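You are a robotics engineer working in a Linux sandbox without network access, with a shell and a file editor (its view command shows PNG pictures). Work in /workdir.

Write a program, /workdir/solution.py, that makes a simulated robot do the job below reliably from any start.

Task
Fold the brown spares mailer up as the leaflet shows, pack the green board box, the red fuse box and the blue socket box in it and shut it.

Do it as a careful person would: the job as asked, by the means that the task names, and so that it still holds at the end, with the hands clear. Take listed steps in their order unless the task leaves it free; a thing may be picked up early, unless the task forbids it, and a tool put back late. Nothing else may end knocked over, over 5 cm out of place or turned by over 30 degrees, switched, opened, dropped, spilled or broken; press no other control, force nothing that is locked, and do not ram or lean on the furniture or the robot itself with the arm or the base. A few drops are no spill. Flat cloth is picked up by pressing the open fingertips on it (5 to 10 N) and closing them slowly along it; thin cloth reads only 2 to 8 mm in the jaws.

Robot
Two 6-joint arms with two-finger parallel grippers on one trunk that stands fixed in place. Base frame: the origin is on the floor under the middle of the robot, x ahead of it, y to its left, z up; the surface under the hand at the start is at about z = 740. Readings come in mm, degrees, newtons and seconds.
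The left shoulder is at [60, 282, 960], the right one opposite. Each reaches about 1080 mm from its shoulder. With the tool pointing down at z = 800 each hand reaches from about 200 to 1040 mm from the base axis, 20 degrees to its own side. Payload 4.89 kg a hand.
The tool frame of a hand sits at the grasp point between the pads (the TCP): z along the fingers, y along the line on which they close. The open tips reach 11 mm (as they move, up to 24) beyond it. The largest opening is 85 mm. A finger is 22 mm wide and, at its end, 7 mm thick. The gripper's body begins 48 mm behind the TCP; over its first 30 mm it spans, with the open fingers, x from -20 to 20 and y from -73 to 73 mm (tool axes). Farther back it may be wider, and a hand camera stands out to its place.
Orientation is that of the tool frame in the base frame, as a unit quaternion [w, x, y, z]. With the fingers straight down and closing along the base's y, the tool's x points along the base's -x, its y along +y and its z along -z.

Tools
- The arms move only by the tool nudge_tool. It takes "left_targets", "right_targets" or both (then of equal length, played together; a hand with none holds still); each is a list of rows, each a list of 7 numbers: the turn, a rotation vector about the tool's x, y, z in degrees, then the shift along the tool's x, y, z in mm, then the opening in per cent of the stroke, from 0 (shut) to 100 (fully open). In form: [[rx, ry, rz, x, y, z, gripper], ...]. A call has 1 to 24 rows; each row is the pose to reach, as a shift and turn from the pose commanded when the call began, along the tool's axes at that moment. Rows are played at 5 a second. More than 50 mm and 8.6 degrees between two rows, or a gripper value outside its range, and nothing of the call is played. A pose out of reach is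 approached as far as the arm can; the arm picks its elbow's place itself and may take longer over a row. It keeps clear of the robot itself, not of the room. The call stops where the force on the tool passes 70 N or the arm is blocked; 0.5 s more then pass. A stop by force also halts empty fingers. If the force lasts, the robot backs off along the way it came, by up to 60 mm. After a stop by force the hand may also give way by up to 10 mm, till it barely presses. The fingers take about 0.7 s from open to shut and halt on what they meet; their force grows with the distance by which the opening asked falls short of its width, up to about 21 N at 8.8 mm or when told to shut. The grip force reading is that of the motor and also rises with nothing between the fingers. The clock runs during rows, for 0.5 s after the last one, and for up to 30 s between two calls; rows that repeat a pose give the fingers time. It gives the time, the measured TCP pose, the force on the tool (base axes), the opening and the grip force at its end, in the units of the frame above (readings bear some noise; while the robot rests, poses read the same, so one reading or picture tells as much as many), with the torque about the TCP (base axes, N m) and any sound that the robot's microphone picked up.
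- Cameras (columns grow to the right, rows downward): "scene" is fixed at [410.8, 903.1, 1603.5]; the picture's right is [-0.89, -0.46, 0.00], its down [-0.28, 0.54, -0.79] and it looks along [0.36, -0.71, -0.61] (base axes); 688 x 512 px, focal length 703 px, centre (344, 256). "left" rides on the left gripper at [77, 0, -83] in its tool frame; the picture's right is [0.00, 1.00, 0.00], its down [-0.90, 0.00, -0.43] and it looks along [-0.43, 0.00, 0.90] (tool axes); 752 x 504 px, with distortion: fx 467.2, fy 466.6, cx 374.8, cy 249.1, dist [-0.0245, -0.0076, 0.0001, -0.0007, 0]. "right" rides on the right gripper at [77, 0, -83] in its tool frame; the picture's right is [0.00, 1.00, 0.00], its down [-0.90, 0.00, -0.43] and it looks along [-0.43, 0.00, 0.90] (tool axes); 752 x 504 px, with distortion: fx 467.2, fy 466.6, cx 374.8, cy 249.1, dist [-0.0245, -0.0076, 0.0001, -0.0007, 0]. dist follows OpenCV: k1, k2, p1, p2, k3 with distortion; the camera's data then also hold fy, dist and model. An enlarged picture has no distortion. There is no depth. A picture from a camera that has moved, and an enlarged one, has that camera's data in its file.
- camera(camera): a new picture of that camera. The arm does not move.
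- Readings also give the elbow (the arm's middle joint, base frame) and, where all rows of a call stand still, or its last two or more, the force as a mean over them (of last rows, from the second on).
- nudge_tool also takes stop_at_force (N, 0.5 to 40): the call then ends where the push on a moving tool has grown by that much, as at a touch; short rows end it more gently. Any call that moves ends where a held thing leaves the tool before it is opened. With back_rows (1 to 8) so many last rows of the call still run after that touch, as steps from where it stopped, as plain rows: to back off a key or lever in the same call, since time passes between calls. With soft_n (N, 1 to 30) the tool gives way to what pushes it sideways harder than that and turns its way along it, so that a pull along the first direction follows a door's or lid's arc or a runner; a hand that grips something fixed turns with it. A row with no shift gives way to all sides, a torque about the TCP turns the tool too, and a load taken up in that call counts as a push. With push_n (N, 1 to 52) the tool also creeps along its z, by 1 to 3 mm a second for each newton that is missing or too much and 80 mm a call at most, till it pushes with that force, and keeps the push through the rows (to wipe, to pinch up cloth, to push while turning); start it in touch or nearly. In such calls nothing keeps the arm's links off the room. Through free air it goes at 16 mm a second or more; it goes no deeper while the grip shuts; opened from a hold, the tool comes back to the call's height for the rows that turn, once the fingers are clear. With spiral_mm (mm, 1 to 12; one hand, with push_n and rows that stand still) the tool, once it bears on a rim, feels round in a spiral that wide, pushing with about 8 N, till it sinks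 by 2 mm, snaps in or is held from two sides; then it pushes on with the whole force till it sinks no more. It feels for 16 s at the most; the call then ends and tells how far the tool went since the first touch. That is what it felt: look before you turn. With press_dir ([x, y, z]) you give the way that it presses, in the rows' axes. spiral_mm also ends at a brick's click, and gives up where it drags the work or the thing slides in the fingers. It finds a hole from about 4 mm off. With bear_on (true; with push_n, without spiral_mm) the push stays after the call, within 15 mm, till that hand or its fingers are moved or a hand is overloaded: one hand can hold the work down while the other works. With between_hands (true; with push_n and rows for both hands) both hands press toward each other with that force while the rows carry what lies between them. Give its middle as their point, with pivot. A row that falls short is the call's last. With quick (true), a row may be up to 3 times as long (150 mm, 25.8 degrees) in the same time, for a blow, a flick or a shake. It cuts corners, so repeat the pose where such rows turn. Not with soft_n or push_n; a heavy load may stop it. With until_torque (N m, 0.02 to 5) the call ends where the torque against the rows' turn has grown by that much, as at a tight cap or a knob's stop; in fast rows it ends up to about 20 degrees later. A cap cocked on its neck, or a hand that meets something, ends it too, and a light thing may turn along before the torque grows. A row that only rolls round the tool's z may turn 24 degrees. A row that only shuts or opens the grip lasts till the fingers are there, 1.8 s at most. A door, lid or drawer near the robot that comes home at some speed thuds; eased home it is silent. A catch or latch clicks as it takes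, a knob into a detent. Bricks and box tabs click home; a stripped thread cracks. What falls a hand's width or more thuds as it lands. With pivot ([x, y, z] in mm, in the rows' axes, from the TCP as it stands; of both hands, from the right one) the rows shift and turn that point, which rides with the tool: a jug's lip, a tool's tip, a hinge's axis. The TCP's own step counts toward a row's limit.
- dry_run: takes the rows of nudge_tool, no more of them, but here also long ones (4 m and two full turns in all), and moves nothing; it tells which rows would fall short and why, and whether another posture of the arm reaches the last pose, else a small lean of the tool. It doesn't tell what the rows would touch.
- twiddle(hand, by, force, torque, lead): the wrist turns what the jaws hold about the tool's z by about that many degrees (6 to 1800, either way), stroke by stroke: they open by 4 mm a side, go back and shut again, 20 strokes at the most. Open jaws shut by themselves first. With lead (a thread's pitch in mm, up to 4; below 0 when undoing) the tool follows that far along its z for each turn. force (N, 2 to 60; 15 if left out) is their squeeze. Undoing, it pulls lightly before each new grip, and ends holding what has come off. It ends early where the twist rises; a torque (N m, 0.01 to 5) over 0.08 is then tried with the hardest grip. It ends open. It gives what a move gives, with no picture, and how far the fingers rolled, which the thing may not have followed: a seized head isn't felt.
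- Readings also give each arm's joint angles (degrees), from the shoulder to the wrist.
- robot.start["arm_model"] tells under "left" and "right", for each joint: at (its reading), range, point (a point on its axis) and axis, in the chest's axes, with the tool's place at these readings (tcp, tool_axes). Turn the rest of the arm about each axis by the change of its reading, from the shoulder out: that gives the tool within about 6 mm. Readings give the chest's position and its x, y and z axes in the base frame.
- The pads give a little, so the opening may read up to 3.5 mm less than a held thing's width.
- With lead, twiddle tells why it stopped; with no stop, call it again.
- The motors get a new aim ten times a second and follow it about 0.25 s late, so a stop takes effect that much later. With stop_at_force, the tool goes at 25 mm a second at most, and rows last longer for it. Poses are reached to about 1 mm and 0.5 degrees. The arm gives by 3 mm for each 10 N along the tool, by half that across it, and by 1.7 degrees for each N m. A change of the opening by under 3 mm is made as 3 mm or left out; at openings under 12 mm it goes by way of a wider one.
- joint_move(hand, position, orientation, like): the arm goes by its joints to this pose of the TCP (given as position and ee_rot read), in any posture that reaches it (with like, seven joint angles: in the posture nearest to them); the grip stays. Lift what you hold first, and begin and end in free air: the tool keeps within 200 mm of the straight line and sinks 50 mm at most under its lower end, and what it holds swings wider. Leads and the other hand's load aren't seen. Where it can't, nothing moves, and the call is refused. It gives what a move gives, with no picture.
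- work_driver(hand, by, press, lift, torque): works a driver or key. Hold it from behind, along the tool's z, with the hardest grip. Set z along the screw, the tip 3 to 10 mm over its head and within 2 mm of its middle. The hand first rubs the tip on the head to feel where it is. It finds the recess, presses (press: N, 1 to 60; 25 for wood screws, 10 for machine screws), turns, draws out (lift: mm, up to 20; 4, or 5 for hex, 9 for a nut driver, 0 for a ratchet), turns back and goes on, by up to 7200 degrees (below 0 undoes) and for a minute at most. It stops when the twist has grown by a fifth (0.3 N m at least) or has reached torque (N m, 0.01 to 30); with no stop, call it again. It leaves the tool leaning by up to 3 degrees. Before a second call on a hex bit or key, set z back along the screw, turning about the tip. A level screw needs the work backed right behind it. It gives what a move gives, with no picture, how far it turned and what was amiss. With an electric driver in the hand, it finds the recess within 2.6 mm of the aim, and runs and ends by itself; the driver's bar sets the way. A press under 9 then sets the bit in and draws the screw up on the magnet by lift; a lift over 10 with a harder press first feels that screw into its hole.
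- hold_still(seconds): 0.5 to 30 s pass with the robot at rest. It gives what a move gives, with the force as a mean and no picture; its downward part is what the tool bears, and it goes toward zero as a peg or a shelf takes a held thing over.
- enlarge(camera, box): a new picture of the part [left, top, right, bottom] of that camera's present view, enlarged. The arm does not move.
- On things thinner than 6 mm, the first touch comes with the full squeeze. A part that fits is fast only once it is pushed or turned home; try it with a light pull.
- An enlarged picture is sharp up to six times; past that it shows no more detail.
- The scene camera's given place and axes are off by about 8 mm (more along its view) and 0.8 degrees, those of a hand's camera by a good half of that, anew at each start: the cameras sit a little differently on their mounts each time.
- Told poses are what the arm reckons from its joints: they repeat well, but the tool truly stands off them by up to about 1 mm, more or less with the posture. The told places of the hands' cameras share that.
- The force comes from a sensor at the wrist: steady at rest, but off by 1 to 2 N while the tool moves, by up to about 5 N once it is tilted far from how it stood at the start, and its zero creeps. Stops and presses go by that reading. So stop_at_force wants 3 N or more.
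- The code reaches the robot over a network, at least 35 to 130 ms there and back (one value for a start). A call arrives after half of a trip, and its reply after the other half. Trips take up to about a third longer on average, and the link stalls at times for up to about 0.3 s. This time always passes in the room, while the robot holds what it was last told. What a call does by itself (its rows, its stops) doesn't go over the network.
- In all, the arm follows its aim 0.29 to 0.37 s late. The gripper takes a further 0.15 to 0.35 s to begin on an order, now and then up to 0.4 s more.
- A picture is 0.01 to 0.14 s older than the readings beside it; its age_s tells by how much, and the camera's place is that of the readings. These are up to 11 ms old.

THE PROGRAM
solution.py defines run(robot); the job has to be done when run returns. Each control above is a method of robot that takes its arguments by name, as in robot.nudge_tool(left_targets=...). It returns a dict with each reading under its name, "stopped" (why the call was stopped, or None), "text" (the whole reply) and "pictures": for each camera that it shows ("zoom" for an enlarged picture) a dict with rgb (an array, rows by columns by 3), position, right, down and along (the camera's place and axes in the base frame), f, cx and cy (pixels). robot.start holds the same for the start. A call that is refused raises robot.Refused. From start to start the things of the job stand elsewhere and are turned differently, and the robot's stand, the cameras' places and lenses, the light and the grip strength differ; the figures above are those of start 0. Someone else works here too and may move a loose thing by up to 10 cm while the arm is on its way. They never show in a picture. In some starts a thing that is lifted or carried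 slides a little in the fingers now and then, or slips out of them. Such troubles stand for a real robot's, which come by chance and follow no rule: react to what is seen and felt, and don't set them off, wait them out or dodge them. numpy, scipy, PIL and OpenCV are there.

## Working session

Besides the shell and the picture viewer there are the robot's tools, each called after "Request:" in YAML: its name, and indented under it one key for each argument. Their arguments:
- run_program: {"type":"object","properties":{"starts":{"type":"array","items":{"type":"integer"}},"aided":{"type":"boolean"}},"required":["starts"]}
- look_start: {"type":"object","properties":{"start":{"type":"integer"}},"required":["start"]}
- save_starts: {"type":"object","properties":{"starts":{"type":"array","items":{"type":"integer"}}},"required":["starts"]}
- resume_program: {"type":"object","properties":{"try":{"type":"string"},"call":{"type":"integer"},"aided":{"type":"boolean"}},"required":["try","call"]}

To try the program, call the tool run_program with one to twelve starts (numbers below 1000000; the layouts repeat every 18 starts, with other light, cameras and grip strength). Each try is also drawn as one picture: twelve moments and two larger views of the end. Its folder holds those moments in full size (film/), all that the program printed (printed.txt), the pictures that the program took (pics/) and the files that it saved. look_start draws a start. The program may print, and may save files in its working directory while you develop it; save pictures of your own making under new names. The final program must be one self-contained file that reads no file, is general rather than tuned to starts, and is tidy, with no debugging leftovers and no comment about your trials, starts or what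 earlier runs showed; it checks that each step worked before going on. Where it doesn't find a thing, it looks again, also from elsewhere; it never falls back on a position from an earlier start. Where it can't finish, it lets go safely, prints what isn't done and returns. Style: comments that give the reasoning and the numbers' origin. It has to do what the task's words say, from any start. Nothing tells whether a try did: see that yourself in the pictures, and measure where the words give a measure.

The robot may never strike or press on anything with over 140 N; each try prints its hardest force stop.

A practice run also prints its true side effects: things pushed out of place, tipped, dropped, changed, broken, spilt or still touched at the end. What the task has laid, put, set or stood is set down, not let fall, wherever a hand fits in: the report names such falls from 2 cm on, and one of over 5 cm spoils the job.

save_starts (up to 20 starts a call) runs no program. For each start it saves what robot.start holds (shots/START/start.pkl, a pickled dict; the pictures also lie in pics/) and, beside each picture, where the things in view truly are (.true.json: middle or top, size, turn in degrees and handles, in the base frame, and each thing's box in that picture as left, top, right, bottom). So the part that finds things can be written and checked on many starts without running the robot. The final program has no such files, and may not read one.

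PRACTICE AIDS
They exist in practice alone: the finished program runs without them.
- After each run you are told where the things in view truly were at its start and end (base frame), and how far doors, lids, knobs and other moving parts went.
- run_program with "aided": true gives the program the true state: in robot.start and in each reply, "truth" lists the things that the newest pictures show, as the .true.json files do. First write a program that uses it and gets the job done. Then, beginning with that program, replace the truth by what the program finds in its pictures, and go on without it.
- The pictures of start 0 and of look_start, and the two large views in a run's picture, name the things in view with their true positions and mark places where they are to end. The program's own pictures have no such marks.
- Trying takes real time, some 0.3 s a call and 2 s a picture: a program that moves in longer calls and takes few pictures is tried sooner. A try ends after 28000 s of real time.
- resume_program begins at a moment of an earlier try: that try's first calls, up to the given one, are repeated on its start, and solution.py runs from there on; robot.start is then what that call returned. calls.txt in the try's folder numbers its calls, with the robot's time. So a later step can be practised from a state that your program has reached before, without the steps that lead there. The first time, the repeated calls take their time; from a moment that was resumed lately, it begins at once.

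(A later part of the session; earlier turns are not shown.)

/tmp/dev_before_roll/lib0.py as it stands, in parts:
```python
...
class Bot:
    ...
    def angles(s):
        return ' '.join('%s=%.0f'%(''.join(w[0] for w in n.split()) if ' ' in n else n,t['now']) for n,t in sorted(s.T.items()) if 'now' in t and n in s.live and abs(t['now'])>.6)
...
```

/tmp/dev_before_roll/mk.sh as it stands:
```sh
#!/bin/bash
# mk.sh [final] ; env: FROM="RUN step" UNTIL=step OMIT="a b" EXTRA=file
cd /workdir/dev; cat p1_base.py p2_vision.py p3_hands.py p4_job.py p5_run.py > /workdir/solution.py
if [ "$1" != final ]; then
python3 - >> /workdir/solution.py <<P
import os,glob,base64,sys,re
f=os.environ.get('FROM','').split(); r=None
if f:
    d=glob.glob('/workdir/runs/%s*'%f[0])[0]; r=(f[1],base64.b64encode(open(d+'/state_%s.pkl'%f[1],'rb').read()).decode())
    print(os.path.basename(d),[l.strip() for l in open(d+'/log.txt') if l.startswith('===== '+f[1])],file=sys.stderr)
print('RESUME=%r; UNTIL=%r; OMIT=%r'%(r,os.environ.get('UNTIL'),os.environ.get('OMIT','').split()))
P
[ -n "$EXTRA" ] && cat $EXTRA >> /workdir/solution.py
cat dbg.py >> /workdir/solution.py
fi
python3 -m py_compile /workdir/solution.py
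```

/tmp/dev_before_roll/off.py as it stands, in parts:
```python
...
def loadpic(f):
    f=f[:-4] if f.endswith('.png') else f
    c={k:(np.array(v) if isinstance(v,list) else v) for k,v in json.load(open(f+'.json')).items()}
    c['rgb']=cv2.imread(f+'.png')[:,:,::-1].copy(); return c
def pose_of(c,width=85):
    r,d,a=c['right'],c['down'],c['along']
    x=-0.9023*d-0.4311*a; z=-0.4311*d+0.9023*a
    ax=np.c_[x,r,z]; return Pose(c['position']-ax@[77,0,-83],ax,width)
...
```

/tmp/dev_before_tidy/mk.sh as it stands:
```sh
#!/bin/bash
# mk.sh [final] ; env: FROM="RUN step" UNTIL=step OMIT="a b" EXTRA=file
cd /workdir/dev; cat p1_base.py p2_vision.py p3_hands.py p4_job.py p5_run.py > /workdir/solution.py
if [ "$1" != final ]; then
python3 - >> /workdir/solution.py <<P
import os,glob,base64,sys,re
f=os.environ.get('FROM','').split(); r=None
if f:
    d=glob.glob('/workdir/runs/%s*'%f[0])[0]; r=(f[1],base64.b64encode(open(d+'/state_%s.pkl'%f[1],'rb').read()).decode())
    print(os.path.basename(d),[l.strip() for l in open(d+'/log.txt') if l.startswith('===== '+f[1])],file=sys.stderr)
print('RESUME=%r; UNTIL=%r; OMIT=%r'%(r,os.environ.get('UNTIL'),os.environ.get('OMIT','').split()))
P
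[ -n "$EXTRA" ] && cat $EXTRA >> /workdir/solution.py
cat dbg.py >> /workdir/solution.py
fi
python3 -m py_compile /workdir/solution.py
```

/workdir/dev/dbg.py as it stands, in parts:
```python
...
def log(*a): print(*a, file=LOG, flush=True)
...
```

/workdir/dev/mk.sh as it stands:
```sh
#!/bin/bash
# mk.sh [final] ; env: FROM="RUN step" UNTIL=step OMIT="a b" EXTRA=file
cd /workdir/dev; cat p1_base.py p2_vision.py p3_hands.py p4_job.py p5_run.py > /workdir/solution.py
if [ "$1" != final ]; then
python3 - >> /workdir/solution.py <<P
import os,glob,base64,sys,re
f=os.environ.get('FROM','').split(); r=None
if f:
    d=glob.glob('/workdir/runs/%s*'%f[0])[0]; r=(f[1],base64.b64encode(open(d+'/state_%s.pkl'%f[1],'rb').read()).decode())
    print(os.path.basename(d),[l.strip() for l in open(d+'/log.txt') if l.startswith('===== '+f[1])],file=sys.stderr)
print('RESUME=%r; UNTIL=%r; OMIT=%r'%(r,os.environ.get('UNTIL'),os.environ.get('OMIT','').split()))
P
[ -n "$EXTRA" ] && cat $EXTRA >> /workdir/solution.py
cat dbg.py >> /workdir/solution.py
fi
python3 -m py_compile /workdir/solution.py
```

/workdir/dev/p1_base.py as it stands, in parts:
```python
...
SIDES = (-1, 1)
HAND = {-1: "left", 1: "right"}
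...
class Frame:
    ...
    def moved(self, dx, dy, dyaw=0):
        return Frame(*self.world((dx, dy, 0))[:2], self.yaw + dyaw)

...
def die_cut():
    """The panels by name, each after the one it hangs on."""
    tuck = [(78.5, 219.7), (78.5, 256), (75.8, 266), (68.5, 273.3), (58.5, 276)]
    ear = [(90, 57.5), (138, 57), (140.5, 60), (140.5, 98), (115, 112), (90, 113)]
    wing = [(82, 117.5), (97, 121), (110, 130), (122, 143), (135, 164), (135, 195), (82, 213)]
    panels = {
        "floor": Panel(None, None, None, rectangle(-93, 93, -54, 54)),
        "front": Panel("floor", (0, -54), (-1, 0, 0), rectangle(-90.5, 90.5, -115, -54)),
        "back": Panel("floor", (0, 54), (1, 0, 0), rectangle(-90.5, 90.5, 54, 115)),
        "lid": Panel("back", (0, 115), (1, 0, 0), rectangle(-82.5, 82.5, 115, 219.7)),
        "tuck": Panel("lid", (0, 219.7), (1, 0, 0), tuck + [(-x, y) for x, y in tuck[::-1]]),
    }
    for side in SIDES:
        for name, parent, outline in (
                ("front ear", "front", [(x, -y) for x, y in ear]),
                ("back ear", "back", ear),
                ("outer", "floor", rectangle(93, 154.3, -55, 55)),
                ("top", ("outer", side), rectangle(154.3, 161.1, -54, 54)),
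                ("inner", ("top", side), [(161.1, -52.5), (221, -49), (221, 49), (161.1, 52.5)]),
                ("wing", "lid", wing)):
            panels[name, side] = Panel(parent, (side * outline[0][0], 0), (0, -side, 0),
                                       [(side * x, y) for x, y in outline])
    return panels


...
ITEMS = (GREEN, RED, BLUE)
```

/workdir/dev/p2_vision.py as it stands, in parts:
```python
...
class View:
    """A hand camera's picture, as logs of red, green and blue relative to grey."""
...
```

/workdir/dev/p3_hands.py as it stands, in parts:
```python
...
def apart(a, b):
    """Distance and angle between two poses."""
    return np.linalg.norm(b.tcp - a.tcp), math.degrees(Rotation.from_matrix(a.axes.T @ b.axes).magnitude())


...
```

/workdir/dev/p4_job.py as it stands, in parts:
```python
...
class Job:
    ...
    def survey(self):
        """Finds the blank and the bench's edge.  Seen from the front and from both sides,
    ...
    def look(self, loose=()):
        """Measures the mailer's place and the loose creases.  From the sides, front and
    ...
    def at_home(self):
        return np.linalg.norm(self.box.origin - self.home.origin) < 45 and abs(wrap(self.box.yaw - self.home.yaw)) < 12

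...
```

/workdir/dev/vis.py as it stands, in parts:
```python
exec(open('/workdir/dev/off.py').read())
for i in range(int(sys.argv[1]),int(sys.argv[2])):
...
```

```bash
cd /workdir; cat dev/off.py; ls runs/065_start7021/pics | grep png | tr '\n' ' '; echo; grep -c camera runs/065_start7021/calls.txt; grep camera runs/065_start7021/calls.txt | awk '{print $1}' | tr '\n' ' '; echo; grep camera runs/065_start310/calls.txt | awk '{print $1}' | tr '\n' ' '; echo; cat runs/065_start310/pics/132_left.json | head -c 900; echo; sed -n '/===== lock_sides/,/===== pack/p' runs/066_start310/log.txt | cut -c1-200
```

```text
"""offline helpers: exec this to get the program's functions"""
import json,pickle,time,glob,sys,os
for _f in ('p1_base','p2_vision'): exec(open('/workdir/dev/%s.py'%_f).read())
np.set_printoptions(precision=1,suppress=True,linewidth=200)
def loadpic(f):
    f=f[:-4] if f.endswith('.png') else f
    c={k:(np.array(v) if isinstance(v,list) else v) for k,v in json.load(open(f+'.json')).items()}
    c['rgb']=cv2.imread(f+'.png')[:,:,::-1].copy(); return c
def pose_of(c,width=85):
    r,d,a=c['right'],c['down'],c['along']
    x=-0.9023*d-0.4311*a; z=-0.4311*d+0.9023*a
    ax=np.c_[x,r,z]; return Pose(c['position']-ax@[77,0,-83],ax,width)
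def mkview(f,mount=None,width=85):
    c=loadpic(f); v=View(c,pose_of(c,width),np.zeros(6) if mount is None else mount); v.rgb=c['rgb']; v.c=c
    lens=np.array([[v.focal[0],0,v.centre[0]],[0,v.focal[1],v.centre[1]],[0,0,1]]); v.rgb=cv2.undistort(c['rgb'],lens,c.get('dist',np.zeros(5)))
    return v
def truth(i):
    T={}
    for c in ('left','right','scene'):
        t=json.load(open(f'/workdir/shots/{i}/pics/000_{c}.true.json'))
        for x in (t['things'] if isinstance(t,dict) else t): T[x['name']]=x
    return T
def draw(v,slabs,colour=None,spacing=6):
    im=v.rgb.copy(); im[v.free==0]//=2
    if slabs:
        _,_,p,n=silhouette(v,slabs,spacing); o=edge_offsets(v.share(colour or BROWN),p,n,3)
        for q,k in zip(p,o): cv2.circle(im,(int(round(q[0])),int(round(q[1]))),1,(0,0,255) if abs(k)<=3 else (255,0,0),-1)
    return im
def wire(v,slabs,im=None):
    im=v.rgb.copy() if im is None else im
    for s in slabs:
        p=v.project(np.array(s.outline,float)@s.axes[:,:2].T+s.origin); cv2.polylines(im,[np.round(p*8).astype(np.int32)],True,(0,0,255),1,cv2.LINE_AA,3)
    return im
def sheet(ims,cols=2,w=752,f='/tmp/s.png'):
    ims=[cv2.resize(i,(w,int(i.shape[0]*w/i.shape[1])),interpolation=cv2.INTER_AREA) for i in ims]
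    while len(ims)%cols: ims.append(np.zeros_like(ims[0]))
    cv2.imwrite(f,np.vstack([np.hstack(ims[i:i+cols]) for i in range(0,len(ims),cols)])[:,:,::-1])
def runviews(run):
    """[(call, view, truth)] of a run's hand pictures, with the run's calibration"""
    d=sorted(glob.glob('/workdir/runs/%s*'%run))[0]
    P=[p for p in pickle.load(open(d+'/pics.pkl','rb')) if p[1]!='scene']
    fs=sorted(f for f in glob.glob(d+'/pics/*.png') if f.endswith(('left.png','right.png')) and not os.path.basename(f).startswith('000'))[-len(P):]
    st=sorted(glob.glob(d+'/state_*.pkl'),key=os.path.getsize)[-1]
    mounts={k[1]:v[1] for k,v in dict((a[1],b) for a,b in pickle.load(open(st,'rb'))[1])['mounts'][1]}
    out=[]
    for (n,cam,w,t),f in zip(P,fs):
        s=-1 if cam=='left' else 1; assert f.endswith(cam+'.png')
        out.append((n,lambda f=f,s=s,w=w:mkview(f,mounts[s].copy(),w[s]),{x['name'].replace('brown spares mailer ',''):x for x in t or []}))
    return out
000_left.png 000_right.png 000_scene.png 002_left.png 003_right.png 006_left.png 007_right.png 009_left.png 010_right.png 013_left.png 014_right.png 021_left.png 037_left.png 038_right.png 044_left.png 053_left.png 054_right.png 060_left.png 068_left.png 069_right.png 071_left.png 072_right.png 101_left.png 102_right.png 115_left.png 116_right.png 133_left.png 134_right.png 151_left.png 152_right.png 204_left.png 205_right.png 209_left.png 221_left.png 222_right.png 225_right.png 231_right.png 239_left.png 240_right.png 244_right.png 256_left.png 257_right.png 261_right.png 266_right.png 278_left.png 279_right.png 282_right.png 294_left.png 295_right.png 306_left.png 307_right.png 341_left.png 342_right.png 
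50
2 3 5 6 8 9 11 12 18 28 29 33 40 41 45 51 52 54 55 78 79 90 91 105 106 120 121 167 168 172 183 184 187 192 200 201 205 216 217 220 225 236 237 240 251 252 262 263 295 296 
2 3 5 6 8 9 11 12 18 25 26 30 36 37 39 40 63 64 73 74 88 89 103 104 
{"position": [667.6, 281.4, 1101.8], "right": [1.0, 0.0017, -0.0018], "down": [0.0024, -0.6786, 0.7345], "along": [0.0, -0.7345, -0.6786], "f": 467.2, "cx": 374.8, "cy": 249.1, "fy": 466.6, "dist": [-0.0245, -0.0076, 0.0001, -0.0007, 0], "model": "radial", "age_s": 0.033}
===== lock_sides after call 104
105 hold_ears:941 |r 90 -18 72 F-1 -2 0 w40.4 g0.1 | M -0 1 1 y0.1 t0|
106 hold_ears:942 |r 90 12 30 F-1 -1 -1 w3.2 g19.0 | M -2 1 2 y0.1 t0|rbe=88
107 hold_ears:954 |r 89 11 28 F-1 -6 11 w3.2 g19.9 | M -2 1 2 y0.1 t0|bw=72
108 hold_ears:954 |r 90 11 19 F-2 -4 9 w3.2 g19.2 | M -1 6 2 y0.1 t0|bw=82 fw=81
109 hold_ears:954 |r 89 10 18 F-1 -5 10 w3.2 g19.7 | M -1 6 2 y0.1 t0|bw=84
110 hold_ears:954 |r 89 10 15 F-1 -6 9 w3.2 g18.9 | M -1 6 1 y0.1 t0|bw=87 fw=85
111 hold_ears:955 |r 89 10 15 F-1 -6 9 w3.2 g19.1 | M -1 6 1 y0.1 t0|
112 has_room:984 DRY  every row is in reach
113 roll_side:990 |l -274 -47 85 F1 3 0 w0.0 g19.9|r 89 6 14 F-1 -5 8 w3.2 g19.4 | M -1 2 2 y0.1 t0|
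114 roll_side:991 |l -210 -47 -38 F1 3 0 w0.0 g19.8|r 90 6 14 F-2 -4 8 w3.2 g19.2 | M -1 2 2 y0.1 t0|
115 roll_side:992 |l -101 -7 100 F-1 2 0 w0.0 g19.0|r 90 7 14 F-1 -2 7 w2.8 g19.6 | M -1 4 2 y-0.9 t1|lbe=89 liw=6 low=84 lwt=6
116 roll_side:995 |l -84 -8 64 F0 1 3 w46.4 g0.9|r 90 7 13 F-2 -2 7 w2.8 g19.6 | M -1 4 1 y-0.9 t0|liw=12 low=89 lwt=71
117 roll_side:999 |l -79 -8 63 F-2 1 1 w31.6 g1.4|r 90 7 13 F-2 -3 7 w2.8 g19.8 | M -1 4 2 y-0.9 t0|liw=9 lwt=77
118 roll_side:999 |l -80 -8 55 F-2 1 3 w31.6 g0.7|r 90 7 13 F-2 -2 7 w2.8 g19.0 | M -1 4 1 y-0.9 t0|lwt=93
119 roll_side:999 |l -79 -7 46 F-3 1 6 w32.0 g1.7|r 90 7 13 F-2 -2 7 w2.8 g19.3 | M -1 4 1 y-0.9 t0|liw=21 lwt=100
120 roll_side:999 |l -79 -7 33 F-4 1 6 w32.8 g3.1|r 90 7 13 F-1 -2 7 w2.8 g18.7 | M -0 4 1 y-0.9 t0|liw=40
121 roll_side:999 |l -79 -7 18 F-2 1 4 w32.4 g2.7|r 90 7 13 F-1 -2 7 w2.8 g18.8 | M -0 4 1 y-0.9 t0|liw=52
122 roll_side:1002 |l -79 -7 18 F-2 1 3 w32.4 g2.5|r 90 7 13 F-1 -2 6 w2.8 g19.2 | M -0 4 1 y-0.9 t0|fw=87
123 roll_side:1005 |l -83 -7 17 F0 1 0 w25.2 g0.8 | M 1 4 2 y-0.9 t0|liw=63 rbe=90 STOP stopped in row 3 (left hand): the held thing left the tool; the comman
124 roll_side:1005 |l -83 -7 17 F2 2 1 w25.2 g0.9|r 90 7 13 F-1 -3 6 w2.8 g19.2 | M -0 4 1 y-0.9 t0|
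125 roll_side:1005 |l -86 -8 19 F3 1 0 w22.4 g12.3|r 90 7 13 F-3 -1 5 w3.2 g19.4 | M -2 4 2 y0.1 t1|liw=74 lwt=90 rbe=88
126 click_in:1012 |l -90 -8 21 F-2 1 -2 w9.2 g23.7|r 90 7 13 F0 -2 6 w3.2 g19.5 | M -0 4 3 y0.1 t1|liw=109 lwt=71 rbe=90
127 click_in:1013 |l -90 -7 15 F-3 1 12 w9.2 g24.4|r 90 7 12 F0 -1 4 w2.8 g19.6 | M -0 4 1 y0.1 t0|liw=100 lwt=81 heard: click, click
128 release:1021 |l -90 -7 15 F-3 2 10 w9.2 g23.7|r 90 -51 92 F0 -1 -1 w34.8 g0.0 | M 1 4 2 y0.1 t0|bw=90 rbe=81
129 lock_sides:1034 |l -89 -8 18 F0 1 -1 w9.2 g24.0 | M 1 4 2 y0.1 t0|
130 has_room:984 DRY  every row is in reach
131 roll_side:990 |r 274 -46 85 F1 2 2 w0.0 g19.4 | M 1 4 2 y0.1 t0|
132 roll_side:991 |r 209 -47 -38 F2 1 2 w0.0 g19.1 | M 1 4 2 y0.1 t0|
133 roll_side:992 |r 100 -8 100 F2 1 2 w0.0 g19.2 | M 1 5 2 y0.1 t0|rbe=89 riw=6 row=84 rwt=6
134 roll_side:995 |r 84 -7 64 F1 2 2 w46.8 g0.6 | M 1 4 2 y0.1 t0|riw=12 row=88 rwt=74
135 roll_side:999 |l -89 -8 18 F-1 0 4 w9.2 g23.7|r 79 -8 63 F1 0 2 w33.2 g0.8 | M 1 4 2 y0.1 t0|riw=9 row=90 rwt=78
136 roll_side:999 |r 79 -8 54 F1 1 2 w32.8 g0.1 | M 1 4 2 y0.1 t0|rwt=94
137 roll_side:999 |r 79 -8 44 F1 0 4 w33.2 g0.4 | M 1 4 2 y0.1 t0|riw=23 rwt=100
138 roll_side:999 |r 79 -8 30 F1 1 2 w33.2 g1.2 | M 1 4 2 y0.1 t0|riw=42
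139 roll_side:999 |r 79 -7 16 F1 0 2 w33.2 g1.0 | M 1 4 2 y0.1 t0|riw=52
140 roll_side:1002 |l -89 -8 18 F-1 1 2 w9.2 g24.0|r 79 -7 17 F1 0 1 w33.6 g0.9 | M 1 4 1 y0.1 t0|
141 roll_side:1005 |r 83 -8 16 F1 0 0 w26.0 g1.3 | M 1 4 2 y0.1 t0|riw=62 STOP stopped in row 3 (right hand): the held thing left the tool; the comma
142 roll_side:1005 |l -89 -8 18 F0 1 0 w9.2 g24.1|r 83 -7 16 F0 0 0 w26.0 g1.6 | M 1 5 2 y0.1 t0|
143 roll_side:1005 |r 86 -8 18 F-4 0 -1 w22.0 g12.6 | M 2 4 3 y0.1 t1|riw=77 rwt=88
144 click_in:1012 |r 90 -8 21 F3 0 -2 w9.2 g17.8 | M -0 4 3 y0.1 t1|riw=109 rwt=71
145 click_in:1013 |r 90 -7 13 F4 1 4 w9.2 g17.8 | M -0 4 2 y0.1 t0|riw=99 rwt=81 heard: click, click
146 release:1021 |l -90 -9 119 F-1 1 -1 w35.2 g0.0|r 89 -8 13 F2 -1 5 w9.2 g17.5 | M -1 4 1 y0.1 t0|fw=89 liw=98
147 lock_sides:1040 |r 88 -8 12 F0 -2 4 w9.2 g17.2 | M -2 3 1 y0.1 t0|
148 release:1021 |r 89 -8 112 F1 -1 0 w35.6 g0.0 | M -3 3 1 y0.1 t0|
149 look:723 |l -179 -35 303 F0 2 0 w85.2 g0.2|r 172 -35 303 F1 1 1 w85.2 g0.1 | M -3 3 1 y0.1 t0|
SEE fit 0.96 at 705 -1 -90.1 err [-0.9  0.5] 0.1  |  t0.1
===== pack after call 151
```

```bash
cd /workdir; sed -n '/===== shut/,$p' runs/066_start7021/log.txt | cut -c1-200
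```

```text
===== shut after call 250
251 lower_lid:1385 |l -99 0 69 F0 -1 0 w70.0 g0.0 | M 1 -1 1 y0.4 t0|
252 lower_lid:1386 |l -99 1 60 F2 -2 13 w71.6 g4.2 | M 1 -1 2 y0.4 t0|
253 pinch_tuck:1322 |l -99 1 60 F0 -3 15 w72.0 g6.0|r 26 56 231 F0 0 0 w50.4 g0.0 | M 1 -1 1 y0.4 t0|
254 pinch_tuck:1323 |l -100 1 60 F0 -2 13 w71.2 g3.9|r 25 56 180 F-1 -1 1 w3.2 g19.1 | M 1 -1 1 y0.4 t0|
255 lower_lid:1389 |l -99 1 60 F0 -1 12 w70.8 g3.7|r 26 40 167 F0 -4 5 w3.2 g19.0 | M 2 1 2 y0.4 t0| G(-37 0 10 y-89 t0)  R(36 -24 10 y0 t0)  B(37 22 10 y0 t0) lid=2 tf=89
256 lower_lid:1390 |l -99 1 59 F-1 0 11 w70.4 g3.3|r 26 41 167 F1 -4 5 w2.8 g19.3 | M 2 1 2 y0.4 t0|
257 lower_lid:1392 |l -99 1 59 F0 0 11 w70.4 g2.6|r 21 51 215 F0 -1 1 w60.0 g0.0 | M 2 1 1 y0.4 t0|tf=50
258 lower_lid:1394 |l -99 1 59 F-1 0 11 w70.4 g3.3|r 21 41 153 F1 -1 4 w42.0 g1.0 | M 2 1 1 y0.4 t0|lid=4 tf=112
259 lower_lid:1396 |l -99 1 59 F0 0 11 w70.4 g3.7|r 21 26 147 F1 -1 5 w33.6 g1.1 | M 2 1 1 y0.4 t0|lid=10 tf=116
260 lower_lid:1396 |l -99 1 59 F0 0 10 w70.4 g3.5|r 21 13 138 F2 -3 7 w34.0 g2.0 | M 2 1 1 y0.4 t0|lid=19
261 lower_lid:1396 |l -99 1 59 F-1 0 11 w70.4 g3.2|r 21 4 127 F0 -1 7 w39.2 g3.8 | M 2 1 1 y0.4 t0|lid=25
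262 lower_lid:1396 |l -99 1 59 F-1 0 11 w70.4 g3.6|r 21 -4 115 F2 -1 7 w44.0 g6.7 | M 2 1 1 y0.4 t0|lid=34
263 lower_lid:1396 |l -99 1 59 F0 0 10 w70.4 g3.2|r 21 -11 105 F0 -4 8 w44.0 g6.3 | M 2 1 1 y0.4 t0|lid=43
264 lower_lid:1396 |l -99 1 59 F-1 0 11 w70.4 g2.5|r 21 -15 98 F1 -3 7 w43.6 g6.4 | M 2 1 1 y0.4 t0|lid=50
265 lower_lid:1396 |l -99 1 59 F-1 0 10 w70.4 g3.1|r 21 -18 92 F0 -4 6 w43.2 g5.2 | M 2 1 1 y0.4 t0|lid=54
266 lower_lid:1396 |l -99 1 59 F0 0 10 w70.4 g3.3|r 21 -19 87 F-1 -3 5 w43.2 g4.7 | M 2 1 1 y0.4 t0|lid=59
267 lower_lid:1396 |l -99 1 59 F0 0 10 w70.4 g4.0|r 21 -21 80 F1 -4 5 w43.2 g4.3 | M 2 1 1 y0.4 t0|lid=64
268 lower_lid:1399 |l -99 1 59 F-1 0 11 w70.4 g3.5|r 20 -24 82 F-1 -1 4 w48.4 g2.9 | M 2 1 1 y0.4 t0|tf=105
269 lower_lid:1399 |l -99 1 59 F0 0 11 w70.4 g3.1|r 20 -30 86 F-1 2 2 w60.8 g1.9 | M 2 1 1 y0.4 t0|
270 lower_lid:1399 |l -99 1 59 F0 0 10 w70.4 g2.7|r 21 -41 78 F0 3 3 w76.0 g1.9 | M 2 1 1 y0.4 t0|lid=74 tf=101
271 lower_lid:1399 |l -99 1 59 F-1 0 11 w70.4 g2.7|r 20 -43 69 F2 1 3 w75.6 g1.9 | M 2 1 1 y0.4 t0|lid=83 tf=96
272 lower_lid:1399 |l -99 1 59 F-1 0 10 w70.4 g3.0|r 20 -43 65 F1 0 4 w75.6 g1.0 | M 2 1 1 y0.4 t0|lid=88 tf=92
273 press_lid:1361 |l -99 1 59 F0 0 10 w70.4 g3.4|r 21 -43 61 F1 0 6 w76.0 g1.6 | M 2 1 1 y0.4 t0|lid=91 tf=88
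274 press_lid:1362 |l -99 1 59 F0 0 10 w70.4 g2.7|r 21 -44 61 F1 0 6 w76.0 g2.2 | M 2 1 1 y0.4 t0|
275 press_lid:1363 |l -99 1 59 F0 0 11 w70.4 g3.1|r 20 -43 78 F0 -1 0 w75.2 g0.0 | M 2 1 1 y0.4 t0|
276 press_lid:1364 |l -99 1 59 F0 0 10 w70.4 g2.8|r 21 -45 214 F0 0 0 w75.2 g0.1 | M 2 1 1 y0.4 t0|
277 lower_lid:1401 |l -99 0 143 F0 -1 -1 w68.8 g0.0 | M 2 0 1 y0.4 t0| STOP stopped in row 3 (left hand): the held thing left the tool; the comman
278 lower_lid:1401 |l -99 -1 211 F0 -1 -1 w68.8 g0.0|r 20 -45 214 F0 0 0 w74.8 g0.0 | M 2 0 1 y0.4 t0|
279 look:723 |l -171 -45 303 F1 -1 0 w84.8 g0.1|r 179 -36 303 F2 -1 0 w84.8 g0.1 | M 2 0 1 y0.4 t0|
SEE fit 0.98 at 659 0 -91.0 err [0.1 0.3] -0.0 lid=82 |  t0.1
FLAP lid 92 91.3 False
END 281
```

```bash
cd /workdir; cat > dev/rebuild.py <<'E'
"""rebuild.py RUN step : state_<step>.pkl for an unlogged (final) try, from its pictures. step = lock_sides | shut ; optional pic number of the look's left picture"""
import sys,os,glob,json,pickle
run,step=sys.argv[1:3]
d=glob.glob('/workdir/runs/%s*'%run)[0]
exec(open('/workdir/dev/off.py').read())
for f in ('p3_hands','p4_job'): exec(open('/workdir/dev/%s.py'%f).read())
pics=sorted(f for f in glob.glob(d+'/pics/*.png') if not os.path.basename(f).startswith('000'))
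cams=[int(l.split()[0]) for l in open(d+'/calls.txt') if l.split()[-1]=='camera']
assert len(pics)==len(cams)
class FH:
    def __init__(s,r): s.mounts={k:np.zeros(6) for k in SIDES}; s.aims={}; s.i=0
    def move(s,paths,*a,**k): s.aims.update({k:v[-1] for k,v in paths.items()})
    def view(s,side):
        f=pics[s.i]; assert f.endswith(HAND[side]+'.png'),f; s.i+=1
        c=loadpic(f); p=pose_of(c); print(os.path.basename(f),cams[s.i-1],np.round(apart(p,s.aims[side]),1))
        return View(c,p,s.mounts[side])
Hands=FH
job=Job(None); job.survey()
call=int(sys.argv[3]); k=cams.index(call)
job.angles=dict(front=80,back=80)
for s in SIDES: job.angles.update({('front ear',s):88,('back ear',s):88})
job.box=job.station.moved(0,-5)
if step=='lock_sides':
    job.hands.i=k-3; job.angles.update({('front ear',-1):0,('back ear',-1):0}); job.look(['back','front',('front ear',1),('back ear',1)])
    job.angles.update({('front ear',-1):88,('back ear',-1):88}); job.look(['back','front',('front ear',-1),('back ear',-1)])
else:
    job.angles.update(front=90,back=90)
    for s in SIDES: job.angles.update({("outer",s):90,("top",s):81,("inner",s):99,('wing',s):95})
    job.box=job.station.moved(0,55)
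    if not job.at_home() or os.environ.get('SLID'): job.box=job.station=job.home
    job.hands.i=k-1; job.look([('wing',-1)])
print(job.box.x,job.box.y,job.box.yaw,job.angles,job.hands.mounts)
def enc(v):
    if isinstance(v, Frame): return ('F', v.x, v.y, v.yaw)
    if isinstance(v, Item): return ('I', ITEMS.index(v))
    if isinstance(v, Pose): return ('P', v.tcp, v.axes, v.width)
    if isinstance(v, dict): return ('D', [(enc(k), enc(x)) for k, x in v.items()])
    if isinstance(v, list): return ('L', [enc(x) for x in v])
    return ('V', v)
open(d+'/state_%s.pkl'%step,'wb').write(pickle.dumps(enc(dict({k:v for k,v in vars(job).items() if k not in('hands','move')},aims=job.hands.aims,mounts=job.hands.mounts,n=call))))
open(d+'/log.txt','a').write('===== %s after call %d\n'%(step,call))
E
python3 dev/rebuild.py 065_start310 lock_sides 104; python3 dev/rebuild.py 065_start7021 shut 263; FROM="065_start310 lock_sides" UNTIL=lock_sides dev/mk.sh
```

```text
002_left.png 2 [0.5 0.2]
003_right.png 3 [0.7 0.1]
006_left.png 5 [0.9 0.1]
007_right.png 6 [0.8 0.3]
009_left.png 8 [0.4 0.3]
010_right.png 9 [0.9 0.1]
114_left.png 88 [1.3 0.3]
115_right.png 89 [1.3 0.3]
132_left.png 103 [1.  0.3]
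133_right.png 104 [0.6 0.1]
641.8906801105556 -2.788377685223973 -90.25393746187204 {'front': np.float64(79.1505431505934), 'back': np.float64(70.02962744629374), ('front ear', -1): 88, ('back ear', -1): 82, ('front ear', 1): 88, ('back ear', 1): 80} {-1: array([ -1.1,  -6.1, -11.1,  -0.3,   0.4,   0.2]), 1: array([ 2.9, -1.1, -8.8, -0.5, -0.2,  0. ])}
002_left.png 2 [1.1 0.1]
003_right.png 3 [0.6 0.1]
006_left.png 5 [0.8 0.3]
007_right.png 6 [0.6 0.3]
009_left.png 8 [0.8 0.1]
010_right.png 9 [0.7 0.3]
306_left.png 262 [0.5 0.3]
307_right.png 263 [0.7 0.5]
655.2852326764448 2.907964845920511 -91.12638662777906 {'front': 90, 'back': 90, ('front ear', -1): 88, ('back ear', -1): 88, ('front ear', 1): 88, ('back ear', 1): 88, ('outer', -1): 90, ('top', -1): 81, ('inner', -1): 99, ('wing', -1): 98, ('outer', 1): 90, ('top', 1): 81, ('inner', 1): 99, ('wing', 1): 95} {-1: array([ 0.5, -5.5, -4. , -0.3, -0.5,  0.1]), 1: array([ 0.1, -1. , -7.9, -0.4, -0.2, -0.6])}065_start310 ['===== lock_sides after call 104']
```

Request:
resume_program:
  try: "065_start310"
  call: 104
  aided: true

```text
start 310: the program ran to its end; ended at 371 s after 46 calls; force stops 0; side effects: none; picture: runs/067_start310/film.png
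truly, at the start (base frame, mm): brown spares mailer middle [728.0, -108.0, 741.0], turned -91.0 degrees; green board box middle [811.0, 345.0, 748.0], turned -120.0 degrees; brown spares mailer inside top [732.0, -108.0, 743.0], turned -91.0 degrees; red fuse box middle [915.0, -387.0, 748.0], turned 154.0 degrees; blue socket box middle [957.0, -276.0, 748.0], turned -110.0 degrees; brown spares mailer right inner wall middle [725.0, -299.0, 741.0], turned to 0.0 degrees (shut 90.0, open 0.0); brown spares mailer right wall top middle [726.0, -266.0, 741.0], turned to 0.0 degrees (shut 90.0, open 0.0); brown spares mailer right outer wall middle [726.0, -232.0, 741.0], turned to -0.0 degrees (shut 90.0, open 0.0); brown spares mailer right front ear middle [643.0, -220.0, 741.0], turned to -0.0 degrees (shut 90.0, open 0.0); brown spares mailer right back ear middle [809.0, -223.0, 741.0], turned to 0.0 degrees (shut 90.0, open 0.0); brown spares mailer right lid wing middle [894.0, -215.0, 741.0], turned to 0.0 degrees (shut 90.0, open 0.0); brown spares mailer front wall middle [644.0, -107.0, 741.0], turned to -0.0 degrees (shut 90.0, open 0.0); brown spares mailer back wall middle [813.0, -109.0, 741.0], turned to -0.0 degrees (shut 90.0, open 0.0); brown spares mailer left front ear middle [646.0, 7.0, 741.0], turned to -0.0 degrees (shut 90.0, open 0.0); brown spares mailer left inner wall middle [731.0, 83.0, 741.0], turned to 0.0 degrees (shut 90.0, open 0.0); brown spares mailer left wall top middle [730.0, 50.0, 741.0], turned to 0.0 degrees (shut 90.0, open 0.0)
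truly, at the end (base frame, mm): brown spares mailer middle [704.0, -1.0, 741.0], turned -90.0 degrees; green board box middle [811.0, 345.0, 748.0], turned -120.0 degrees; brown spares mailer inside top [708.0, -1.0, 743.0], turned -90.0 degrees; red fuse box middle [915.0, -387.0, 748.0], turned 154.0 degrees; blue socket box middle [957.0, -276.0, 748.0], turned -110.0 degrees; brown spares mailer right lid wing middle [759.0, -106.0, 855.0], turned to 0.0 degrees (shut 90.0, open 0.0); brown spares mailer left lid wing middle [760.0, 103.0, 855.0], turned to 0.0 degrees (shut 90.0, open 0.0); brown spares mailer tuck flap middle [760.0, -1.0, 934.0], turned to 1.3 degrees (shut 90.0, open 0.0); brown spares mailer right wall top middle [704.0, -92.0, 803.0], turned to 80.5 degrees (shut 90.0, open 0.0); brown spares mailer left wall top middle [704.0, 89.0, 803.0], turned to 81.2 degrees (shut 90.0, open 0.0); brown spares mailer lid middle [760.0, -1.0, 855.0], turned to 0.3 degrees (shut 90.0, open 0.0); brown spares mailer right front ear middle [673.0, -91.0, 771.0], turned to 89.5 degrees (shut 90.0, open 0.0); brown spares mailer right outer wall middle [704.0, -95.0, 772.0], turned to 89.6 degrees (shut 90.0, open 0.0); brown spares mailer right inner wall middle [704.0, -88.0, 774.0], turned to 98.7 degrees (shut 90.0, open 0.0); brown spares mailer left front ear middle [674.0, 89.0, 771.0], turned to 89.5 degrees (shut 90.0, open 0.0); brown spares mailer left outer wall middle [704.0, 92.0, 772.0], turned to 89.6 degrees (shut 90.0, open 0.0)
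truly, parts that move: brown spares mailer right inner wall turns from 90 (shut) to 0 (open) degrees: 0 at the start, 0 to 108.8 on the way, 98.7 at the end; brown spares mailer right wall top turns from 90 (shut) to 0 (open) degrees: 0 at the start, -0.3 to 99.6 on the way, 80.5 at the end; brown spares mailer right outer wall turns from 90 (shut) to 0 (open) degrees: -0 at the start, -0 to 90.4 on the way, 89.6 at the end; brown spares mailer right front ear turns from 90 (shut) to 0 (open) degrees: -0 at the start, -0 to 153.3 on the way, 89.5 at the end; brown spares mailer right back ear turns from 90 (shut) to 0 (open) degrees: 0 at the start, -5.3 to 141.1 on the way, 89.5 at the end; brown spares mailer right lid wing turns from 90 (shut) to 0 (open) degrees: 0 at the start, 0 to 0 on the way, 0 at the end; brown spares mailer front wall turns from 90 (shut) to 0 (open) degrees: -0 at the start, -0.2 to 133.1 on the way, 89.2 at the end; brown spares mailer back wall turns from 90 (shut) to 0 (open) degrees: -0 at the start, -0.3 to 89.1 on the way, 89.1 at the end
The mailer is folded, packed and shut.
```

```bash
cd /workdir; cut -c1-200 runs/067_start310/log.txt; sed -n '100,150p' runs/067_start310/calls.txt | tr '\n' ';'
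```

```text
===== lock_sides after call 104
105 hold_ears:941 |r 89 -18 73 F-1 -2 -1 w40.0 g0.1 | M -1 0 1 y0.3 t0|bw=70 fw=79 lfe=88 rbe=81 rfe=90
106 hold_ears:942 |r 89 12 30 F-1 -1 0 w3.2 g18.8 | M -3 1 2 y0.3 t0|lbe=83 rbe=88
107 hold_ears:954 |r 89 11 29 F-1 -4 10 w3.2 g18.9 | M -3 1 2 y-0.7 t0|
108 hold_ears:954 |r 89 10 20 F-1 -3 9 w3.2 g19.3 | M -2 5 1 y0.3 t0|bw=83
109 hold_ears:954 |r 89 10 19 F-1 -4 11 w3.2 g19.2 | M -2 5 2 y0.3 t0|fw=82
110 hold_ears:954 |r 89 10 17 F-1 -6 11 w3.2 g19.2 | M -2 5 2 y0.3 t0|bw=86
111 hold_ears:955 |r 89 10 17 F-1 -6 10 w3.2 g19.4 | M -2 6 2 y0.3 t0|
112 has_room:984 DRY  every row is in reach
113 roll_side:990 |l -274 -47 85 F1 3 0 w0.0 g19.5|r 89 6 16 F-1 -5 10 w3.2 g19.4 | M -2 2 1 y0.3 t0|fw=84
114 roll_side:991 |l -209 -46 -38 F0 3 1 w0.0 g19.4|r 89 6 16 F-1 -5 10 w3.2 g19.5 | M -2 2 2 y0.3 t0|
115 roll_side:992 |l -100 -8 100 F-1 2 0 w0.0 g19.2|r 89 7 16 F-1 -2 8 w3.2 g19.0 | M -2 5 3 y-0.7 t1|lbe=89 liw=6 low=85 lwt=6
116 roll_side:995 |l -84 -7 64 F0 2 3 w46.0 g0.6|r 89 7 16 F-1 -1 7 w2.8 g19.0 | M -2 4 1 y-0.7 t0|liw=12 lwt=75
117 roll_side:999 |l -79 -8 63 F-2 0 2 w33.6 g2.0|r 89 7 16 F-1 -1 6 w2.8 g19.4 | M -2 4 1 y-0.7 t0|liw=9 low=90
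118 roll_side:999 |l -79 -7 54 F-1 1 3 w33.2 g0.8|r 89 7 15 F-1 -1 7 w2.8 g19.4 | M -2 4 1 y-0.7 t0|lwt=93
119 roll_side:999 |l -79 -7 45 F-3 1 5 w34.0 g1.8|r 89 7 15 F-1 -1 6 w2.8 g18.8 | M -2 4 1 y-0.7 t0|liw=26 lwt=95
120 roll_side:999 |l -79 -7 33 F-4 1 5 w34.4 g2.8|r 89 7 15 F-1 -1 6 w2.8 g19.5 | M -2 4 1 y-0.7 t0|liw=43
121 roll_side:999 |l -79 -8 17 F-2 2 4 w34.4 g1.5|r 89 7 15 F0 -2 6 w2.8 g19.3 | M -1 4 1 y-0.7 t0|liw=54
122 roll_side:1002 |l -79 -8 17 F-2 1 3 w34.0 g1.9|r 89 7 15 F0 -2 6 w2.8 g19.2 | M -1 4 1 y-0.7 t0|
123 roll_side:1005 |l -83 -8 16 F0 0 0 w25.2 g2.3 | M -1 4 2 y-0.7 t0|liw=65 STOP stopped in row 3 (left hand): the held thing left the tool; the comman
124 roll_side:1005 |l -83 -8 16 F-1 1 0 w25.2 g1.9|r 90 7 15 F-1 -3 8 w2.8 g19.2 | M -1 4 2 y-0.7 t0|
125 roll_side:1005 |l -86 -8 18 F3 1 -1 w20.8 g10.3|r 89 7 15 F-1 -1 7 w2.8 g19.5 | M -2 4 2 y-0.7 t0|liw=82 lwt=85
126 click_in:1012 |l -91 -8 21 F-2 1 -3 w9.2 g20.1|r 90 7 15 F1 -1 8 w3.2 g19.6 | M -1 4 3 y-0.7 t1|liw=109 lwt=71 rbe=90
127 click_in:1013 |l -90 -7 14 F-3 1 7 w9.6 g19.4|r 90 7 14 F1 -1 6 w3.2 g18.8 | M 0 4 1 y-0.7 t0|liw=100 lwt=81 heard: click, click
128 release:1021 |l -90 -7 14 F-3 1 8 w9.2 g19.3|r 90 -52 94 F-1 -1 -1 w34.8 g0.3 | M 0 5 2 y-0.7 t0|bw=89 fw=87 rbe=81
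129 lock_sides:1034 |l -89 -8 18 F-1 1 -1 w9.2 g24.3 | M 1 4 2 y-0.7 t0|
130 has_room:984 DRY  every row is in reach
131 roll_side:990 |r 274 -47 86 F2 2 2 w0.0 g19.9 | M 1 4 2 y-0.7 t0|
132 roll_side:991 |r 210 -47 -39 F2 1 2 w0.0 g19.3 | M 1 4 2 y-0.7 t0|
133 roll_side:992 |r 100 -8 100 F3 1 2 w0.0 g19.3 | M 1 5 2 y0.3 t0|rbe=89 riw=6 row=84 rwt=6
134 roll_side:995 |r 85 -8 64 F0 1 3 w46.0 g0.8 | M 1 4 2 y0.3 t0|riw=12 row=88 rwt=74
135 roll_side:999 |r 79 -8 63 F2 0 3 w33.6 g1.3 | M 1 4 2 y0.3 t0|riw=9 rwt=77
136 roll_side:999 |r 79 -8 53 F1 0 2 w33.2 g0.1 | M 1 4 2 y0.3 t0|row=90 rwt=94
137 roll_side:999 |r 79 -8 44 F1 1 4 w33.2 g0.6 | M 1 4 2 y0.3 t0|riw=23 rwt=100
138 roll_side:999 |r 79 -8 31 F1 0 3 w33.6 g1.0 | M 1 4 2 y0.3 t0|riw=41
139 roll_side:999 |r 79 -8 17 F2 0 2 w33.6 g1.7 | M 1 4 2 y0.3 t0|riw=51
140 roll_side:1002 |l -89 -8 18 F-1 1 0 w9.2 g23.7|r 79 -8 17 F2 0 2 w33.6 g1.8 | M 1 4 2 y0.3 t0|
141 roll_side:1005 |r 83 -8 16 F0 0 1 w30.4 g0.1 | M 1 4 2 y-0.7 t0|riw=61 rwt=95
142 roll_side:1005 |r 86 -8 18 F-2 0 0 w22.0 g11.9 | M 2 4 3 y0.3 t1|riw=77 rwt=88
143 click_in:1012 |r 90 -8 21 F4 1 -1 w9.2 g18.4 | M 0 4 3 y-0.7 t1|riw=109 rwt=71
144 click_in:1013 |r 90 -6 13 F5 1 6 w9.2 g18.1 | M 0 5 2 y0.3 t0|riw=100 rwt=80 heard: click, click
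145 release:1021 |l -89 -8 119 F-1 1 0 w35.2 g0.1|r 89 -7 13 F3 -1 6 w9.2 g18.7 | M -1 4 1 y0.3 t0|
146 lock_sides:1040 |r 89 -8 13 F1 -2 4 w9.2 g17.5 | M -1 3 1 y0.3 t0|fw=89
147 release:1021 |r 90 -8 112 F1 -1 -1 w35.6 g0.1 | M -2 3 1 y0.3 t0|
148 look:723 |l -178 -35 303 F0 1 -1 w84.8 g0.2|r 171 -33 303 F2 0 1 w85.2 g0.1 | M -2 3 1 y0.3 t0|
SEE fit 0.95 at 704 -2 -90.3 err [-0.9 -0.1] 0.3  |  t0.1
END 150
100 251.2 s nudge_tool;101 253.5 s nudge_tool;102 256.7 s nudge_tool;103 256.8 s camera;104 257.0 s camera;105 260.4 s nudge_tool;106 263.7 s nudge_tool;107 265.2 s nudge_tool;108 266.8 s nudge_tool;109 267.9 s nudge_tool;110 268.9 s nudge_tool;111 269.8 s nudge_tool;112 269.9 s dry_run;113 273.1 s nudge_tool;114 275.4 s nudge_tool;115 280.0 s nudge_tool;116 283.4 s nudge_tool;117 284.7 s nudge_tool;118 286.1 s nudge_tool;119 287.6 s nudge_tool;120 289.1 s nudge_tool;121 290.7 s nudge_tool;122 301.3 s hold_still;123 302.9 s nudge_tool;124 303.8 s nudge_tool;125 305.8 s nudge_tool;126 307.8 s nudge_tool;127 311.5 s nudge_tool;128 314.7 s nudge_tool;129 317.8 s nudge_tool;130 318.0 s dry_run;131 320.4 s nudge_tool;132 322.8 s nudge_tool;133 327.3 s nudge_tool;134 330.1 s nudge_tool;135 331.4 s nudge_tool;136 332.7 s nudge_tool;137 334.3 s nudge_tool;138 335.8 s nudge_tool;139 337.4 s nudge_tool;140 348.0 s hold_still;141 350.2 s nudge_tool;142 352.1 s nudge_tool;143 354.1 s nudge_tool;144 357.9 s nudge_tool;145 361.0 s nudge_tool;146 363.9 s nudge_tool;147 367.1 s nudge_tool;148 370.2 s nudge_tool;149 370.4 s camera;150 370.6 s camera;
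```

```bash
cd /workdir; cat > dev/peek.py <<'E'
import numpy as np
def run(robot):
    r=robot.start
    o=open('log.txt','w')
    for k in r:
        if k.endswith(('position','force','width','rot')): print(k,r[k],file=o)
    print(r['text'][:300],file=o)
    T={}
    for c in ('scene','left','right'):
        r=robot.camera(camera=c)
        for t in r.get('truth',[]): T[t['name'].replace('brown spares mailer ','')]=t
    for n,t in T.items(): print(n,t['centre'],t.get('now',''),t.get('yaw',''),t.get('tilt',''),file=o)
    c=r0=robot.camera(camera='scene')['pictures']['scene']
    P=np.array([650,0,800])-c['position']; z=P@c['along']; half=200
    u,v,r=c['cx']+c['f']*(P@c['right'])/z,c['cy']+c['f']*(P@c['down'])/z,half*c['f']/z
    robot.enlarge(camera='scene',box=[int(b) for b in (max(0,u-r),max(0,v-r*.74),min(688,u+r),min(512,v+r*.74))])
E
cp dev/peek.py solution.py
```

```text
(no output)
```

Request:
resume_program:
  try: "065_start310"
  call: 132
  aided: true

```text
start 310: the program crashed; ended at 328 s after 3 calls; force stops 0; side effects: wj mailer right inner is still touched; wj mailer left side is still touched; wj mailer left inner is still touched; picture: runs/068_start310/film.png
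truly, at the start (base frame, mm): brown spares mailer middle [728.0, -108.0, 741.0], turned -91.0 degrees; green board box middle [811.0, 345.0, 748.0], turned -120.0 degrees; brown spares mailer inside top [732.0, -108.0, 743.0], turned -91.0 degrees; red fuse box middle [915.0, -387.0, 748.0], turned 154.0 degrees; blue socket box middle [957.0, -276.0, 748.0], turned -110.0 degrees; brown spares mailer right inner wall middle [725.0, -299.0, 741.0], turned to 0.0 degrees (shut 90.0, open 0.0); brown spares mailer right wall top middle [726.0, -266.0, 741.0], turned to 0.0 degrees (shut 90.0, open 0.0); brown spares mailer right outer wall middle [726.0, -232.0, 741.0], turned to -0.0 degrees (shut 90.0, open 0.0); brown spares mailer right front ear middle [643.0, -220.0, 741.0], turned to -0.0 degrees (shut 90.0, open 0.0); brown spares mailer right back ear middle [809.0, -223.0, 741.0], turned to 0.0 degrees (shut 90.0, open 0.0); brown spares mailer right lid wing middle [894.0, -215.0, 741.0], turned to 0.0 degrees (shut 90.0, open 0.0); brown spares mailer front wall middle [644.0, -107.0, 741.0], turned to -0.0 degrees (shut 90.0, open 0.0); brown spares mailer back wall middle [813.0, -109.0, 741.0], turned to -0.0 degrees (shut 90.0, open 0.0); brown spares mailer left front ear middle [646.0, 7.0, 741.0], turned to -0.0 degrees (shut 90.0, open 0.0); brown spares mailer left inner wall middle [731.0, 83.0, 741.0], turned to 0.0 degrees (shut 90.0, open 0.0); brown spares mailer left wall top middle [730.0, 50.0, 741.0], turned to 0.0 degrees (shut 90.0, open 0.0)
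truly, at the end (base frame, mm): brown spares mailer middle [650.0, -4.0, 742.0], turned -90.0 degrees; green board box middle [811.0, 345.0, 748.0], turned -120.0 degrees; brown spares mailer inside top [654.0, -4.0, 744.0], turned -90.0 degrees; red fuse box middle [915.0, -387.0, 748.0], turned 154.0 degrees; blue socket box middle [957.0, -276.0, 748.0], turned -110.0 degrees; brown spares mailer left inner wall middle [650.0, 83.0, 774.0], turned to 98.8 degrees (shut 90.0, open 0.0); brown spares mailer left outer wall middle [650.0, 90.0, 772.0], turned to 90.0 degrees (shut 90.0, open 0.0); brown spares mailer left front ear middle [619.0, 87.0, 772.0], turned to 89.6 degrees (shut 90.0, open 0.0); brown spares mailer left wall top middle [650.0, 86.0, 803.0], turned to 81.6 degrees (shut 90.0, open 0.0); brown spares mailer right inner wall middle [649.0, -99.0, 840.0], turned to 5.6 degrees (shut 90.0, open 0.0); brown spares mailer left back ear middle [681.0, 86.0, 771.0], turned to 89.6 degrees (shut 90.0, open 0.0); brown spares mailer right wall top middle [649.0, -103.0, 807.0], turned to 6.4 degrees (shut 90.0, open 0.0); brown spares mailer right lid wing middle [705.0, -108.0, 857.0], turned to 0.0 degrees (shut 90.0, open 0.0); brown spares mailer right outer wall middle [649.0, -100.0, 773.0], turned to 84.4 degrees (shut 90.0, open 0.0); brown spares mailer right front ear middle [618.0, -93.0, 773.0], turned to 89.8 degrees (shut 90.0, open 0.0); brown spares mailer left lid wing middle [706.0, 101.0, 855.0], turned to 0.0 degrees (shut 90.0, open 0.0)
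truly, parts that move: brown spares mailer right inner wall turns from 90 (shut) to 0 (open) degrees: 0 at the start, 0 to 5.6 on the way, 5.6 at the end; brown spares mailer right wall top turns from 90 (shut) to 0 (open) degrees: 0 at the start, -0.2 to 6.4 on the way, 6.4 at the end; brown spares mailer right outer wall turns from 90 (shut) to 0 (open) degrees: -0 at the start, -0 to 84.4 on the way, 84.4 at the end; brown spares mailer right front ear turns from 90 (shut) to 0 (open) degrees: -0 at the start, -0 to 90.9 on the way, 89.8 at the end; brown spares mailer right back ear turns from 90 (shut) to 0 (open) degrees: 0 at the start, 0 to 90.9 on the way, 89 at the end; brown spares mailer right lid wing turns from 90 (shut) to 0 (open) degrees: 0 at the start, 0 to 0 on the way, 0 at the end; brown spares mailer front wall turns from 90 (shut) to 0 (open) degrees: -0 at the start, -0 to 87.7 on the way, 87.7 at the end; brown spares mailer back wall turns from 90 (shut) to 0 (open) degrees: -0 at the start, -0 to 89.5 on the way, 89.5 at the end
Traceback (most recent call last):
  File "solution.py", line 12, in run
    for n,t in T.items(): print(n,t['centre'],t.get('now',''),t.get('yaw',''),t.get('tilt',''),file=o)
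                                  ~^^^^^^^^^^
KeyError: 'centre'
```

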